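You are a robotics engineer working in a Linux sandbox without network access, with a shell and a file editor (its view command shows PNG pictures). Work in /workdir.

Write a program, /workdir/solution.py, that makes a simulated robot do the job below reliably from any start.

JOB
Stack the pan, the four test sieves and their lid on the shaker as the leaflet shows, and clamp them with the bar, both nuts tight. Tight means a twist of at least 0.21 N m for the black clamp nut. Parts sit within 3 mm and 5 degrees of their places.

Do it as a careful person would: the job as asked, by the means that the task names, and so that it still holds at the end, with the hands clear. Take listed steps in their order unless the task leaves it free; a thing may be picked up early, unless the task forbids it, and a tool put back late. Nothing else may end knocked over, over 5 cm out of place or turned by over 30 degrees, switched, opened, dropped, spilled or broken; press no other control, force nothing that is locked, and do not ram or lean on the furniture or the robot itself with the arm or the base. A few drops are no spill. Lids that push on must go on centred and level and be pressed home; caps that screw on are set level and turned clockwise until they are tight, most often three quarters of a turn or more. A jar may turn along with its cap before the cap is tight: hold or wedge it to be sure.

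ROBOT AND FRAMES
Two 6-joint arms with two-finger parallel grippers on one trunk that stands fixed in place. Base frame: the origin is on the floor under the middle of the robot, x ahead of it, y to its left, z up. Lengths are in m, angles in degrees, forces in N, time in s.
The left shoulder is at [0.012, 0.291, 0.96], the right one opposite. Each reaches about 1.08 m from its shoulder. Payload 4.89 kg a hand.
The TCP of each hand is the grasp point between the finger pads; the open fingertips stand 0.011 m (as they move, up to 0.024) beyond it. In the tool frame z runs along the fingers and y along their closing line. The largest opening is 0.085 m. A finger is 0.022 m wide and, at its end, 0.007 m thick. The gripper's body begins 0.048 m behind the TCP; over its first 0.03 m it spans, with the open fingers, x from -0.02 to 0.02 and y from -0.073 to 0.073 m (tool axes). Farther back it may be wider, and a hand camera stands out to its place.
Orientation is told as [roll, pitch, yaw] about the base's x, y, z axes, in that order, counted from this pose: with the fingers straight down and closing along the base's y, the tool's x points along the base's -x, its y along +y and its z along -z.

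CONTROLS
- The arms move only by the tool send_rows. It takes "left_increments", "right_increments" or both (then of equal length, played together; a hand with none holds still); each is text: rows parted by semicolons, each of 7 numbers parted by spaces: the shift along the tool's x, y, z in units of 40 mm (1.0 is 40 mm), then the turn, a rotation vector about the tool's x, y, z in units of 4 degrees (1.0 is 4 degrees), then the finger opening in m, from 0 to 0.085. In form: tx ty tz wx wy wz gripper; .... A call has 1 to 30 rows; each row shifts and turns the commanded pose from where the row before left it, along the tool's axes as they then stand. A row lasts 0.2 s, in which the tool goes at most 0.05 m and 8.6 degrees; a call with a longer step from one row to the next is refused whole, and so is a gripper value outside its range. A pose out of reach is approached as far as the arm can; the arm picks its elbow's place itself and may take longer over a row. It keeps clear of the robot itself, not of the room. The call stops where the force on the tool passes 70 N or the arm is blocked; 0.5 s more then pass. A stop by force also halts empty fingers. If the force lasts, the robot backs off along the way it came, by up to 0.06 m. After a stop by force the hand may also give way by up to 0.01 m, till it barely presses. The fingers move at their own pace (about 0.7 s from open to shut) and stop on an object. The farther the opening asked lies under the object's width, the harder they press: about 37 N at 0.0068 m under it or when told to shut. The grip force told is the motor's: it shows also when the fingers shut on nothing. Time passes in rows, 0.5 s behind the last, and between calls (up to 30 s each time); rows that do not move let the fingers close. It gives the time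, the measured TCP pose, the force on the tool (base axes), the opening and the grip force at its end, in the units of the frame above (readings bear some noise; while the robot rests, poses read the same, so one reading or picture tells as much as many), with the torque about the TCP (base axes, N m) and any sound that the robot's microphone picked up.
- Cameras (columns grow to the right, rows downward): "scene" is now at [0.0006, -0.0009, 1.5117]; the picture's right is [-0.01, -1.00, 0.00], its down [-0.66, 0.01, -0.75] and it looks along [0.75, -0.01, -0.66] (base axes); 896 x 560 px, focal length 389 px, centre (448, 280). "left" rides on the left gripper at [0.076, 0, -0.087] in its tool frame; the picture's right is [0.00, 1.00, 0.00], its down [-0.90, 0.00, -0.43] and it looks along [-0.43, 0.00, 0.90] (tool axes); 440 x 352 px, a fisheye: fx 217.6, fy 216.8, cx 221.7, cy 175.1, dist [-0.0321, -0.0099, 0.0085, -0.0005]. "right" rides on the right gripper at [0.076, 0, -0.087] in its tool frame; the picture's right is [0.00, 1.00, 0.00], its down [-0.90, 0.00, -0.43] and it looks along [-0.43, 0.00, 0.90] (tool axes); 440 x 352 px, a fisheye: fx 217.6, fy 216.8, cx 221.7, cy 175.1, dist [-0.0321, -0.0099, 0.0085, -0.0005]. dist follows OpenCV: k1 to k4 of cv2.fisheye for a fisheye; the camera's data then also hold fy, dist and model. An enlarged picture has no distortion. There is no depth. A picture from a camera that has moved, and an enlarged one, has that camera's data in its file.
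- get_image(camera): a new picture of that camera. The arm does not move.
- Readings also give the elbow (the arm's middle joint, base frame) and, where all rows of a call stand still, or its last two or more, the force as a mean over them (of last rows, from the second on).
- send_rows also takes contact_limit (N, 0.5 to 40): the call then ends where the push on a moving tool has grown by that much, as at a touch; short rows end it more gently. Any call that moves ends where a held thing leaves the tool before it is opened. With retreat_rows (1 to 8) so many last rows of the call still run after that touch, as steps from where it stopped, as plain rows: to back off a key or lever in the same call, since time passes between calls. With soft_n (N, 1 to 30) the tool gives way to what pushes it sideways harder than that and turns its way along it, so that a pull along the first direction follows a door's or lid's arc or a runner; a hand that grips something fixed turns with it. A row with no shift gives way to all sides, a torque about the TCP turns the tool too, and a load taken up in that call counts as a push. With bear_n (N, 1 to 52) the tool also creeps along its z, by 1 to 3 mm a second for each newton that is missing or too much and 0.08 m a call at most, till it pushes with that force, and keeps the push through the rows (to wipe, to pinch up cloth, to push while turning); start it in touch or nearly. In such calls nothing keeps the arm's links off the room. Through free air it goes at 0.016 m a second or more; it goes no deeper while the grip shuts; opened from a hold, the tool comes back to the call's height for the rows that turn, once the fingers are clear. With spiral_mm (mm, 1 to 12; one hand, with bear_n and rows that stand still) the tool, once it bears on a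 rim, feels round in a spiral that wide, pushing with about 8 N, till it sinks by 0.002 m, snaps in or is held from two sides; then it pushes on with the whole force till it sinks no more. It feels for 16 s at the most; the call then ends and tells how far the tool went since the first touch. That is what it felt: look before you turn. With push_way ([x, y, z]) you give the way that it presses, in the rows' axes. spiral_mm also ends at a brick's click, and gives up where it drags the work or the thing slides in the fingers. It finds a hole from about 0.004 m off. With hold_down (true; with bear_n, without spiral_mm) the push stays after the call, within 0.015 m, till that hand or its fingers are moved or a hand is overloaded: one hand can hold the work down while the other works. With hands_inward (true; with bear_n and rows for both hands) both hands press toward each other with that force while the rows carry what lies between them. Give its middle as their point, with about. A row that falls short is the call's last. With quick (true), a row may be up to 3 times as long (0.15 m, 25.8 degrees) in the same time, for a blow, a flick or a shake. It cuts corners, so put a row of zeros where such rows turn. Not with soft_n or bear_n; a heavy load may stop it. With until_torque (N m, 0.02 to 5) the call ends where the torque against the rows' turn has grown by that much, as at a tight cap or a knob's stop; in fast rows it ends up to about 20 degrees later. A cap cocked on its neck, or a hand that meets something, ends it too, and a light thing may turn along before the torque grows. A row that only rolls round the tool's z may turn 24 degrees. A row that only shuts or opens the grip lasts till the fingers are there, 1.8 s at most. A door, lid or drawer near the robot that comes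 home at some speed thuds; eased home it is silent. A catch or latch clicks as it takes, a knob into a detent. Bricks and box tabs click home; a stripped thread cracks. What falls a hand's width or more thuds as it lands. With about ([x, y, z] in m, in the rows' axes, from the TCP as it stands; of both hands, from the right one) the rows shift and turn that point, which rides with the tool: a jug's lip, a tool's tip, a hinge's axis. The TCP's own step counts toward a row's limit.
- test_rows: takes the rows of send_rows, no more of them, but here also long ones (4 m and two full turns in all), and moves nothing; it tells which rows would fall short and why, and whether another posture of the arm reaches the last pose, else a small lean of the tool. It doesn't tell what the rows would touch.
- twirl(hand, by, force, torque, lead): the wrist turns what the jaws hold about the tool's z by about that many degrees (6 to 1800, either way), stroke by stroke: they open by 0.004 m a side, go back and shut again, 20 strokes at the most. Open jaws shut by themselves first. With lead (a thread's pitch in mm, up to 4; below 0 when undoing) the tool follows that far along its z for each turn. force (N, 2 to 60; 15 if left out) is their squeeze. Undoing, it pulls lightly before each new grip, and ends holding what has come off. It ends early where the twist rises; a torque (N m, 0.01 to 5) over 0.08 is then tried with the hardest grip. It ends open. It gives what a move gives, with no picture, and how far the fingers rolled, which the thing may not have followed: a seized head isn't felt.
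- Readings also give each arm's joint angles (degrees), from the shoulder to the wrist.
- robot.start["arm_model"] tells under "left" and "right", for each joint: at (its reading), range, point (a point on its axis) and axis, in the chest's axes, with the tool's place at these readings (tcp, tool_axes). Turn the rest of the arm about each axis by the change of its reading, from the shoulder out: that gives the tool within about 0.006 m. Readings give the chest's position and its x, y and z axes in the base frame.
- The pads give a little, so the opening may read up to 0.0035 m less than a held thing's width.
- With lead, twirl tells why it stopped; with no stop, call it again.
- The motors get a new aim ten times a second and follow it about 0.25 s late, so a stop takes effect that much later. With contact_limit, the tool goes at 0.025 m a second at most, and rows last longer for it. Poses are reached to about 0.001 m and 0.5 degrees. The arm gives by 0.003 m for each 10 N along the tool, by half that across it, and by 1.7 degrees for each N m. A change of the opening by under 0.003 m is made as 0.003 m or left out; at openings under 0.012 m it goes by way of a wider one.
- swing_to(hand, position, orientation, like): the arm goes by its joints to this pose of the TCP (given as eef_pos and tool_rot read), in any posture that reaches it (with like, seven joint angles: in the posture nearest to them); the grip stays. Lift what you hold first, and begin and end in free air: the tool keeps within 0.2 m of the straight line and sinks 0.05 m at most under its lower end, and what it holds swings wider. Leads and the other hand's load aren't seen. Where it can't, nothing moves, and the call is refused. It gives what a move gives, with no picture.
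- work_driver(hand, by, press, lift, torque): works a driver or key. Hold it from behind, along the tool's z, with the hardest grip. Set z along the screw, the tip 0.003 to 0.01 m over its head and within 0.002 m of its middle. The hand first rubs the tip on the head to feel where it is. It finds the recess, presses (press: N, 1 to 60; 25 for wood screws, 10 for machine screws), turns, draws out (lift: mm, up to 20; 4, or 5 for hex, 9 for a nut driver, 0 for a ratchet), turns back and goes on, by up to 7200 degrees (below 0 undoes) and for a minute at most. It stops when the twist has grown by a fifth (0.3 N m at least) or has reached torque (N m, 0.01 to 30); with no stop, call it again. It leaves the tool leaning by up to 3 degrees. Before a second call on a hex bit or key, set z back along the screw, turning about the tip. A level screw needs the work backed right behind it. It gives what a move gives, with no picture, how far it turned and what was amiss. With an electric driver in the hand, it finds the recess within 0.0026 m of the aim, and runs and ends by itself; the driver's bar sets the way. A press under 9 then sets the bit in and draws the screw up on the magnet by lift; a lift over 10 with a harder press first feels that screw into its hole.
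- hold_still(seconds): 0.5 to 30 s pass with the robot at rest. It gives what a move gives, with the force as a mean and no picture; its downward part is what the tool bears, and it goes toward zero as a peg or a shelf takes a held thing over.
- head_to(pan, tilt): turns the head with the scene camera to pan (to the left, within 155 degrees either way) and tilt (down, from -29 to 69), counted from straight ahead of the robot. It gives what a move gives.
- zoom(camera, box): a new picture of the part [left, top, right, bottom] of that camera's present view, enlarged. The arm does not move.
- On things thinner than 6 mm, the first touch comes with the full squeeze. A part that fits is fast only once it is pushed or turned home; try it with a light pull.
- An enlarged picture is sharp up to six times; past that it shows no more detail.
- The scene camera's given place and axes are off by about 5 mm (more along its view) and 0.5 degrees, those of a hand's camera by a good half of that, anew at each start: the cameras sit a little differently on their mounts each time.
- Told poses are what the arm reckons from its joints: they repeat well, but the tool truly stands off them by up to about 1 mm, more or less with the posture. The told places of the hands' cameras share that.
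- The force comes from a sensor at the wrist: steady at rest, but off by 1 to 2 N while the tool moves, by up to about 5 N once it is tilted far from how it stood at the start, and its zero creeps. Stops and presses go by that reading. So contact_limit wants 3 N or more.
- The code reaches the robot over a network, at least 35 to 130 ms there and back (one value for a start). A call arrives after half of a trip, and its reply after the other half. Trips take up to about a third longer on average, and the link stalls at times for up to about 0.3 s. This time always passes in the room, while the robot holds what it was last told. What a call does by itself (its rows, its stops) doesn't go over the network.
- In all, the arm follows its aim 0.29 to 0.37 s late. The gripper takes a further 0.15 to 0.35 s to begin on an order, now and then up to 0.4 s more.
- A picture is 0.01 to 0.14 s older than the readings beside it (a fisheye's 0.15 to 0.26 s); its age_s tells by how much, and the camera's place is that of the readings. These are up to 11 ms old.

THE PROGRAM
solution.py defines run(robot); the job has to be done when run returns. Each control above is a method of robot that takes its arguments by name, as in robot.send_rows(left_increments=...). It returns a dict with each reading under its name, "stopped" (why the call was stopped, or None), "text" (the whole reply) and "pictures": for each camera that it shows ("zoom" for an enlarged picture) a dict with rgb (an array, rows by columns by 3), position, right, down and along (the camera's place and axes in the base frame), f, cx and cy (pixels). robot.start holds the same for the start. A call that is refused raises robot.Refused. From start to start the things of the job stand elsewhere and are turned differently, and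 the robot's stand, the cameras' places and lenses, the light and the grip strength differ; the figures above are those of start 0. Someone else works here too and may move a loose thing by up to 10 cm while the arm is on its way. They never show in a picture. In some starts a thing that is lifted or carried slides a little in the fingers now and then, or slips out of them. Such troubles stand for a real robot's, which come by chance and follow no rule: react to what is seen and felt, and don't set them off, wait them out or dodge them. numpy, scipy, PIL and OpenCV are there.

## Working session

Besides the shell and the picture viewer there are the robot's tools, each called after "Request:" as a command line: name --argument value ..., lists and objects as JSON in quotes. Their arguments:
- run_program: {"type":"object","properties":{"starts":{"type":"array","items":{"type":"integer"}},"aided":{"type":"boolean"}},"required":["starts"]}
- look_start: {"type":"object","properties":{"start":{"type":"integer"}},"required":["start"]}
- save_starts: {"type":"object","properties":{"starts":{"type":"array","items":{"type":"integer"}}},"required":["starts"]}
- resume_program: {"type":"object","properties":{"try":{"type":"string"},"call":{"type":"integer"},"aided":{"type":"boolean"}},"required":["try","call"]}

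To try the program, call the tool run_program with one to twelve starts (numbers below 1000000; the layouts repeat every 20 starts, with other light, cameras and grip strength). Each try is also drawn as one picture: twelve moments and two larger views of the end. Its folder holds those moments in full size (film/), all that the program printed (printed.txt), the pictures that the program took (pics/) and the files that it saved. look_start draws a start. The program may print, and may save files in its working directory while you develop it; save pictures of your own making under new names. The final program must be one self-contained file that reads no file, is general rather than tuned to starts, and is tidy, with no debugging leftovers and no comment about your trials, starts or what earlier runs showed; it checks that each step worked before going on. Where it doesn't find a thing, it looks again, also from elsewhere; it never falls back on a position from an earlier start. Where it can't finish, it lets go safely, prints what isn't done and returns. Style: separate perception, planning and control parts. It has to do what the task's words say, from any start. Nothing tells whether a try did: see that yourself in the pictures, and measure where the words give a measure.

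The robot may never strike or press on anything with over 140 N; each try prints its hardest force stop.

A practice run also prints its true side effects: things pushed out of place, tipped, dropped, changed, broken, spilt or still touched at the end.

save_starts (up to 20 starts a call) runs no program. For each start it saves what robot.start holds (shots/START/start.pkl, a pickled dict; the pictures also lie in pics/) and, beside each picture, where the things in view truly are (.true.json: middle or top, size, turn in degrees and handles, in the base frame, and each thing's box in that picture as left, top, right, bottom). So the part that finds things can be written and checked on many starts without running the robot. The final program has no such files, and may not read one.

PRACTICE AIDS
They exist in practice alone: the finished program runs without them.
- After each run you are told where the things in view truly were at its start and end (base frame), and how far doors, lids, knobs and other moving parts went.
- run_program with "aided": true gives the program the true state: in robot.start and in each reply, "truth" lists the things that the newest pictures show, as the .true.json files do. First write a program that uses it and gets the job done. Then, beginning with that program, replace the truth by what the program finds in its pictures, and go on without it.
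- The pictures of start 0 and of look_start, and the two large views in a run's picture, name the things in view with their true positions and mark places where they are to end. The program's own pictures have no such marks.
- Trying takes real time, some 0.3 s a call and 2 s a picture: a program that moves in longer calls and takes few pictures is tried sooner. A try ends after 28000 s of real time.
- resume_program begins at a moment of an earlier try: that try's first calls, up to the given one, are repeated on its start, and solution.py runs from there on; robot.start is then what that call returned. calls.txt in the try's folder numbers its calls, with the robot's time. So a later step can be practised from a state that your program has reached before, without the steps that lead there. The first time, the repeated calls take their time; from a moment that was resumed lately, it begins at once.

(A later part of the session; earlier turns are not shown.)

Request:
run_program --starts '[107,108,109,110,111,112]' --aided true

```text
start 107: the program ran to its end; ended at 544 s after 273 calls; force stops 0; side effects: none; picture: runs/041_start107/film.png
truly, at the start (base frame, m): steel catch pan middle [0.787, -0.142, 0.756], turned -87.0 degrees; blue test sieve middle [0.923, 0.432, 0.756], turned -78.0 degrees; green test sieve middle [0.789, -0.282, 0.756], turned -107.0 degrees; yellow test sieve middle [0.714, 0.341, 0.756], turned -69.0 degrees; red test sieve middle [0.858, 0.298, 0.756], turned -92.0 degrees; sieve lid middle [1.041, -0.165, 0.757], turned -84.0 degrees; clamp bar middle [0.728, 0.08, 0.758], turned -98.0 degrees; black clamp nut middle [0.746, 0.222, 0.748], turned -19.0 degrees; black clamp nut middle [0.659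, -0.082, 0.748], turned 2.0 degrees; bar rest middle [0.728, 0.08, 0.746], turned -98.0 degrees
truly, at the end (base frame, m): steel catch pan middle [0.876, 0.051, 0.81], turned -89.0 degrees; blue test sieve middle [0.876, 0.051, 0.835], turned -85.0 degrees; green test sieve middle [0.876, 0.05, 0.86], turned -106.0 degrees; yellow test sieve middle [0.876, 0.05, 0.885], turned -71.0 degrees; red test sieve middle [0.875, 0.05, 0.91], turned -95.0 degrees; sieve lid middle [0.875, 0.05, 0.936], turned -85.0 degrees; clamp bar middle [0.875, 0.051, 0.934], turned -90.0 degrees; black clamp nut middle [0.875, 0.124, 0.955], turned -20.0 degrees; black clamp nut middle [0.875, -0.024, 0.955], turned 7.0 degrees
the nut left is not tight; the nut right is not tight

start 108: the program ran to its end; ended at 550 s after 277 calls; force stops 0; side effects: none; picture: runs/041_start108/film.png
truly, at the start (base frame, m): steel catch pan middle [0.792, -0.153, 0.756], turned -93.0 degrees; blue test sieve middle [0.914, 0.399, 0.756], turned -98.0 degrees; green test sieve middle [0.812, -0.338, 0.756], turned -124.0 degrees; yellow test sieve middle [0.729, 0.413, 0.756], turned -83.0 degrees; red test sieve middle [0.862, 0.252, 0.756], turned -78.0 degrees; sieve lid middle [0.955, -0.145, 0.757], turned -107.0 degrees; clamp bar middle [0.688, 0.021, 0.758], turned -65.0 degrees; black clamp nut middle [0.754, 0.198, 0.748], turned 21.0 degrees; black clamp nut middle [0.651, -0.111, 0.748], turned -11.0 degrees
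truly, at the end (base frame, m): steel catch pan middle [0.875, 0.051, 0.81], turned -93.0 degrees; blue test sieve middle [0.876, 0.051, 0.835], turned -99.0 degrees; green test sieve middle [0.876, 0.05, 0.86], turned -124.0 degrees; yellow test sieve middle [0.876, 0.051, 0.885], turned -83.0 degrees; red test sieve middle [0.875, 0.05, 0.91], turned -79.0 degrees; sieve lid middle [0.875, 0.05, 0.936], turned -107.0 degrees; clamp bar middle [0.876, 0.05, 0.934], turned -90.0 degrees; black clamp nut middle [0.875, 0.124, 0.955], turned 22.0 degrees; black clamp nut middle [0.875, -0.024, 0.955], turned -11.0 degrees
the nut left is not tight; the nut right is not tight

start 109: the program ran to its end; ended at 533 s after 265 calls; force stops 0; side effects: none; picture: runs/041_start109/film.png
truly, at the start (base frame, m): steel catch pan middle [0.794, -0.152, 0.756], turned -77.0 degrees; blue test sieve middle [0.919, 0.404, 0.756], turned -97.0 degrees; green test sieve middle [0.797, -0.32, 0.756], turned -114.0 degrees; yellow test sieve middle [0.696, 0.361, 0.756], turned -82.0 degrees; red test sieve middle [0.888, 0.266, 0.756], turned -87.0 degrees; sieve lid middle [1.052, -0.056, 0.757], turned -117.0 degrees; clamp bar middle [0.683, 0.056, 0.758], turned -96.0 degrees; black clamp nut middle [0.675, 0.188, 0.748], turned 12.0 degrees; black clamp nut middle [0.65, -0.106, 0.748], turned -16.0 degrees; bar rest middle [0.683, 0.056, 0.746], turned -96.0 degrees
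truly, at the end (base frame, m): steel catch pan middle [0.875, 0.05, 0.81], turned -83.0 degrees; blue test sieve middle [0.876, 0.05, 0.835], turned -96.0 degrees; green test sieve middle [0.876, 0.05, 0.86], turned -114.0 degrees; yellow test sieve middle [0.876, 0.05, 0.885], turned -81.0 degrees; red test sieve middle [0.875, 0.05, 0.91], turned -86.0 degrees; sieve lid middle [0.875, 0.05, 0.936], turned -114.0 degrees; clamp bar middle [0.876, 0.05, 0.934], turned -90.0 degrees; black clamp nut middle [0.875, 0.124, 0.955], turned 13.0 degrees; black clamp nut middle [0.875, -0.024, 0.955], turned -18.0 degrees
the nut left is not tight; the nut right is not tight

start 110: the program ran to its end; ended at 487 s after 258 calls; force stops 0; side effects: none; picture: runs/041_start110/film.png
truly, at the start (base frame, m): steel catch pan middle [0.797, -0.156, 0.756], turned -95.0 degrees; blue test sieve middle [0.938, 0.452, 0.756], turned -111.0 degrees; green test sieve middle [0.905, -0.343, 0.756], turned -74.0 degrees; yellow test sieve middle [0.708, 0.312, 0.756], turned -109.0 degrees; red test sieve middle [0.906, 0.265, 0.756], turned -84.0 degrees; sieve lid middle [0.987, -0.134, 0.757], turned -67.0 degrees; clamp bar middle [0.748, 0.062, 0.758], turned -91.0 degrees; black clamp nut middle [0.646, 0.142, 0.748], turned 16.0 degrees; black clamp nut middle [0.658, -0.096, 0.748], turned 29.0 degrees; bar rest middle [0.748, 0.062, 0.746], turned -91.0 degrees
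truly, at the end (base frame, m): steel catch pan middle [0.875, 0.05, 0.81], turned -95.0 degrees; blue test sieve middle [0.875, 0.051, 0.835], turned -112.0 degrees; green test sieve middle [0.875, 0.05, 0.86], turned -72.0 degrees; yellow test sieve middle [0.875, 0.051, 0.885], turned -109.0 degrees; red test sieve middle [0.876, 0.05, 0.91], turned -84.0 degrees; sieve lid middle [0.876, 0.049, 0.936], turned -67.0 degrees; clamp bar middle [0.876, 0.051, 0.934], turned -90.0 degrees; black clamp nut middle [0.875, 0.124, 0.955], turned 17.0 degrees; black clamp nut middle [0.875, -0.024, 0.955], turned 30.0 degrees
the nut left is not tight; the nut right is not tight

start 111: the program ran to its end; ended at 544 s after 265 calls; force stops 0; side effects: none; picture: runs/041_start111/film.png
truly, at the start (base frame, m): steel catch pan middle [0.802, -0.173, 0.756], turned -91.0 degrees; blue test sieve middle [0.934, 0.412, 0.756], turned -108.0 degrees; green test sieve middle [0.897, -0.322, 0.756], turned -102.0 degrees; yellow test sieve middle [0.775, 0.411, 0.756], turned -99.0 degrees; red test sieve middle [0.891, 0.266, 0.756], turned -81.0 degrees; sieve lid middle [0.997, -0.156, 0.757], turned -62.0 degrees; clamp bar middle [0.728, 0.037, 0.758], turned -91.0 degrees; black clamp nut middle [0.67, 0.144, 0.748], turned 3.0 degrees; black clamp nut middle [0.657, -0.049, 0.748], turned -20.0 degrees
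truly, at the end (base frame, m): steel catch pan middle [0.876, 0.05, 0.81], turned -91.0 degrees; blue test sieve middle [0.876, 0.051, 0.835], turned -108.0 degrees; green test sieve middle [0.876, 0.05, 0.86], turned -102.0 degrees; yellow test sieve middle [0.876, 0.05, 0.885], turned -99.0 degrees; red test sieve middle [0.876, 0.05, 0.91], turned -82.0 degrees; sieve lid middle [0.876, 0.05, 0.936], turned -62.0 degrees; clamp bar middle [0.875, 0.05, 0.934], turned -90.0 degrees; black clamp nut middle [0.875, 0.124, 0.955], turned 2.0 degrees; black clamp nut middle [0.875, -0.024, 0.955], turned -21.0 degrees
the nut left is not tight; the nut right is not tight

start 112: the program ran to its end; ended at 544 s after 268 calls; force stops 0; side effects: none; picture: runs/041_start112/film.png
truly, at the start (base frame, m): steel catch pan middle [0.798, -0.161, 0.756], turned -82.0 degrees; blue test sieve middle [0.904, 0.426, 0.756], turned -93.0 degrees; green test sieve middle [0.788, -0.324, 0.756], turned -100.0 degrees; yellow test sieve middle [0.714, 0.375, 0.756], turned -103.0 degrees; red test sieve middle [0.873, 0.288, 0.756], turned -95.0 degrees; sieve lid middle [0.945, -0.193, 0.757], turned -121.0 degrees; clamp bar middle [0.696, 0.028, 0.758], turned -118.0 degrees; black clamp nut middle [0.756, 0.203, 0.748], turned 25.0 degrees; black clamp nut middle [0.671, -0.105, 0.748], turned -10.0 degrees; bar rest middle [0.696, 0.028, 0.746], turned -118.0 degrees
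truly, at the end (base frame, m): steel catch pan middle [0.875, 0.05, 0.81], turned -82.0 degrees; blue test sieve middle [0.876, 0.05, 0.835], turned -93.0 degrees; green test sieve middle [0.876, 0.049, 0.86], turned -100.0 degrees; yellow test sieve middle [0.876, 0.05, 0.885], turned -102.0 degrees; red test sieve middle [0.876, 0.05, 0.91], turned -93.0 degrees; sieve lid middle [0.876, 0.05, 0.936], turned -121.0 degrees; clamp bar middle [0.876, 0.051, 0.934], turned -90.0 degrees; black clamp nut middle [0.875, 0.124, 0.955], turned 24.0 degrees; black clamp nut middle [0.875, -0.024, 0.955], turned -10.0 degrees
the nut left is not tight; the nut right is not tight
```

```bash
cd /workdir; for s in 107 108 109 110 111 112; do echo S$s; sed -n '/== .*install bar/,/== .*install nut left/p' runs/041_start$s/log.txt | grep -E "DROP|LANDED|SHIFT|leanfit|PRINT .* [a-z]" | cut -c1-150; done
```

```text
S107
DROP 168 bar 4 [0.7574 0.0762 0.9303]
PRINT 168 ; trying again
LANDED 173 bar [0.747, 0.07, 0.745] tilt 180 [0.74, 0.75]
  leanfit 178 bar at [0.7473 0.0682 0.7493] d [  4.8   0.  -12.8] lean 2.0 sup 0.83 err [ 0.3 -1.8 -0.7] tilt 180
DROP 191 bar 2 [0.746  0.0755 0.882 ]
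PRINT 191 ; trying again
  leanfit 197 bar at [0.7479 0.0691 0.7492] d [  5.1  -0.6 -12.9] lean 1.4 sup 0.84 
SHIFT left cost 2.3 [0.7418 0.0688 0.7696] [  0. -35.   1.] [ 0.7467 -0.1311  0.7696] [  0. -35.   1.]
LANDED 207 bar [0.755, -0.124, 0.745] tilt 180 [0.74, 0.75]
  leanfit 208 bar at [ 0.7531 -0.1271  0.7533] d [ 4.5  4.9 -8.8] lean 1.3 sup 0.80 err [-1.9 -3.1  3.3] tilt 180
S108
DROP 168 bar 7 [0.7753 0.0501 0.9674]
PRINT 168 ; trying again
LANDED 173 bar [0.738, 0.038, 0.748] tilt 172 [0.74, 0.755]
  leanfit 178 bar at [0.738  0.0382 0.7517] d [  3.7  -4.9 -11.1] lean 7.4 sup 0.85 err [ 0.   0.2 -3.3] tilt 172
DROP 191 bar 4 [0.7596 0.0505 0.9252]
PRINT 191 ; trying again
  leanfit 201 bar at [0.7513 0.0435 0.7494] d [  6.2  -6.4 -13.4] lean 0.4 sup 0.89 
SHIFT left cost 6.1 [0.7451 0.0422 0.7692] [  0. -35.  10.] [ 0.7805 -0.1546  0.7692] [  0. -35.  10.]
LANDED 211 bar [0.788, -0.147, 0.745] tilt 180 [0.74, 0.75]
  leanfit 212 bar at [ 0.7876 -0.1467  0.7505] d [  6.7   3.9 -12.3] lean 0.9 sup 0.80 err [-0.4  0.3  0.5] tilt 180
S109
DROP 162 bar 6 [0.7716 0.0608 0.9412]
PRINT 162 ; trying again
LANDED 167 bar [0.763, 0.052, 0.745] tilt 0 [0.74, 0.75]
  leanfit 172 bar at [0.7635 0.0532 0.7493] d [  4.    0.1 -13. ] lean 1.8 sup 0.85 err [ 0.5  1.2 -0.7] tilt 0
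SHIFT left cost 2.2 [0.757  0.0529 0.7693] [ -0. -35.   3.] [0.7451 0.2525 0.7693] [ -0. -35.   3.]
  leanfit 182 bar at [0.7525 0.2482 0.7527] d [ 6.  -3.6 -9.5] lean 1.2 sup 0.80 err [-1.5  1.2  2.7] tilt 0
DROP 195 bar 5 [0.7709 0.2016 0.9219]
PRINT 195 ; trying again
LANDED 200 bar [0.771, 0.201, 0.745] tilt 0 [0.74, 0.75]
  leanfit 201 bar at [0.7715 0.2024 0.7493] d [  5.6  -2.4 -13. ] lean 1.3 sup 0.83 err [ 0.5  1.4 -0.7] tilt 0
S110
DROP 165 bar 7 [0.804  0.0606 1.0054]
PRINT 165 ; trying again
LANDED 170 bar [0.635, 0.05, 0.745] tilt 180 [0.74, 0.75]
  leanfit 175 bar at [0.6358 0.0486 0.7498] d [ -2.3  -0.3 -13.2] lean 1.2 sup 0.86 err [ 0.8 -1.4 -0.2] tilt 180
DROP 188 bar 6 [0.7353 0.058  0.9126]
PRINT 188 ; trying again
  leanfit 194 bar at [0.6953 0.0562 0.7498] d [  3.4  -5.2 -13.2] lean 0.4 sup 0.89 
S111
DROP 162 bar 4 [0.7569 0.0508 0.9298]
PRINT 162 ; trying again
LANDED 167 bar [0.77, 0.041, 0.745] tilt 180 [0.74, 0.75]
  leanfit 172 bar at [0.7692 0.0414 0.7495] d [  6.6  -0.7 -13.4] lean 1.7 sup 0.88 err [-0.8  0.4 -0.5] tilt 180
SHIFT left cost 4.6 [0.763  0.0415 0.7696] [  0. -35.   3.] [0.753  0.2412 0.7696] [  0. -35.   3.]
  leanfit 182 bar at [0.7619 0.236  0.7495] d [  7.5  -4.5 -13.4] lean 0.4 sup 0.87 err [-1.1  1.  -0.5] tilt 180
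DROP 195 bar 5 [0.7782 0.188  0.9261]
PRINT 195 ; trying again
LANDED 200 bar [0.766, 0.169, 0.745] tilt 0 [0.74, 0.75]
  leanfit 201 bar at [0.765  0.1703 0.749 ] d [  6.4  -2.9 -13.9] lean 1.3 sup 0.87 err [-1.   1.3 -1. ] tilt 0
S112
DROP 165 bar 4 [0.7439 0.0428 0.9095]
PRINT 165 ; trying again
LANDED 170 bar [0.767, 0.034, 0.748] tilt 8 [0.74, 0.755]
  leanfit 171 bar at [0.7667 0.0339 0.7555] d [ 4.7  0.6 -7. ] lean 7.7 sup 0.79 err [-0.3 -0.1  0.5] tilt 8
SHIFT left cost 2.4 [0.7615 0.0331 0.7721] [  0. -35.  -4.] [ 0.7488 -0.1665  0.7721] [  0. -35.  -4.]
  leanfit 182 bar at [ 0.7537 -0.161   0.7526] d [ 6.1  5.2 -9.9] lean 1.8 sup 0.83 err [-0.3 -2.   2.6] tilt 0
DROP 196 bar 2 [ 0.7553 -0.1521  0.8824]
PRINT 196 ; trying again
LANDED 202 bar [0.768, -0.154, 0.745] tilt 0 [0.74, 0.75]
  leanfit 203 bar at [ 0.7694 -0.1553  0.7493] d [  7.9   4.  -13.2] lean 0.1 sup 0.87 err [ 1.4 -1.3 -0.7] tilt 0
```

```bash
cd /workdir; cp -r src src_v6; wc -l src/*.py; cat dev/build.sh; cat dev/drop.py
```

```text
  192 src/a_model.py
  460 src/b_see.py
  311 src/c_plan.py
  210 src/d_act.py
  495 src/e_job.py
 1668 total
#!/bin/bash
cd /workdir
if [ -z "$1" ]; then cat src/*.py > solution.py; else cat src/*.py dev/dbg.py "$@" > solution.py; fi
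python3 -c "compile(open('solution.py').read(),'solution.py','exec')"

# forced drops in mid-carry, to practise the recovery
Job.run_down=Job.tighten=lambda s,n:None
_carry=Job.carry;_dropped={};ATTEMPTS=5;ROWS=(2,8);TIMES=1;SEED=0
KEY=dict(pan='pan',lid='lid',bar='clamp bar',nut='nut')
def _dropcarry(s,place,height):
    n=s.load.name;a=s.arm
    if _dropped.get(n,0)>=TIMES: return _carry(s,place,height)
    _dropped[n]=_dropped.get(n,0)+1
    rng=np.random.default_rng(SEED+int(1e4*s.robot.start['left_eef_pos'][0])*100+list(SEATS).index(n)+10*_dropped[n])
    goal=(place@s.load.hold.inverse()).shifted(height*Z)
    pts=sampled(plan_route(a.name,a.aim,goal,s.bench.solids(),a.width,load_balls(n,s.load.hold)),.025,6)
    k=min(int(rng.integers(*ROWS)),len(pts)-1);rows=[]
    for i,p in enumerate(pts[:k+3]):
        pose=Pose(p[:3],tool_axes(p[3:]));step,a.aim=a.aim.inverse()@pose,pose
        rows.append(" ".join(f"{v:.5f}" for v in (*step.position/0.04,*turn_of(step.axes)/4,0 if i<k else kind_of(n).width+.008)))
    a.reply=a.robot.send_rows(**{f"{a.name}_increments":";".join(rows)});a.reset_aim();a.opening=1e-9
    say('DROP',_N[0],n,k,pts[k][:3]);_LAST[0]=n
    raise Trouble('')
_LAST=[None]
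Job.carry=_dropcarry
def print(*a):
    say('PRINT',_N[0],*a)
    if not str(a[0]).startswith(';'): _bi.print(str(a[0])[:60])
_sight=Job.spot
def _sight2(s,name,near,*k):
    try: return _sight(s,name,near,*k)
    finally:
        if _LAST[0]:
            T=[t for t in s.robot.truth if KEY.get(name.split()[0],name) in t['name']]
            if T:
                t=min(T,key=lambda t:np.linalg.norm(t['centre']-near.position));say('LANDED',_N[0],name,t['centre'],'tilt',t['tilt'],t['foot_top_z']);_LAST[0]=None
Job.spot=_sight2
```

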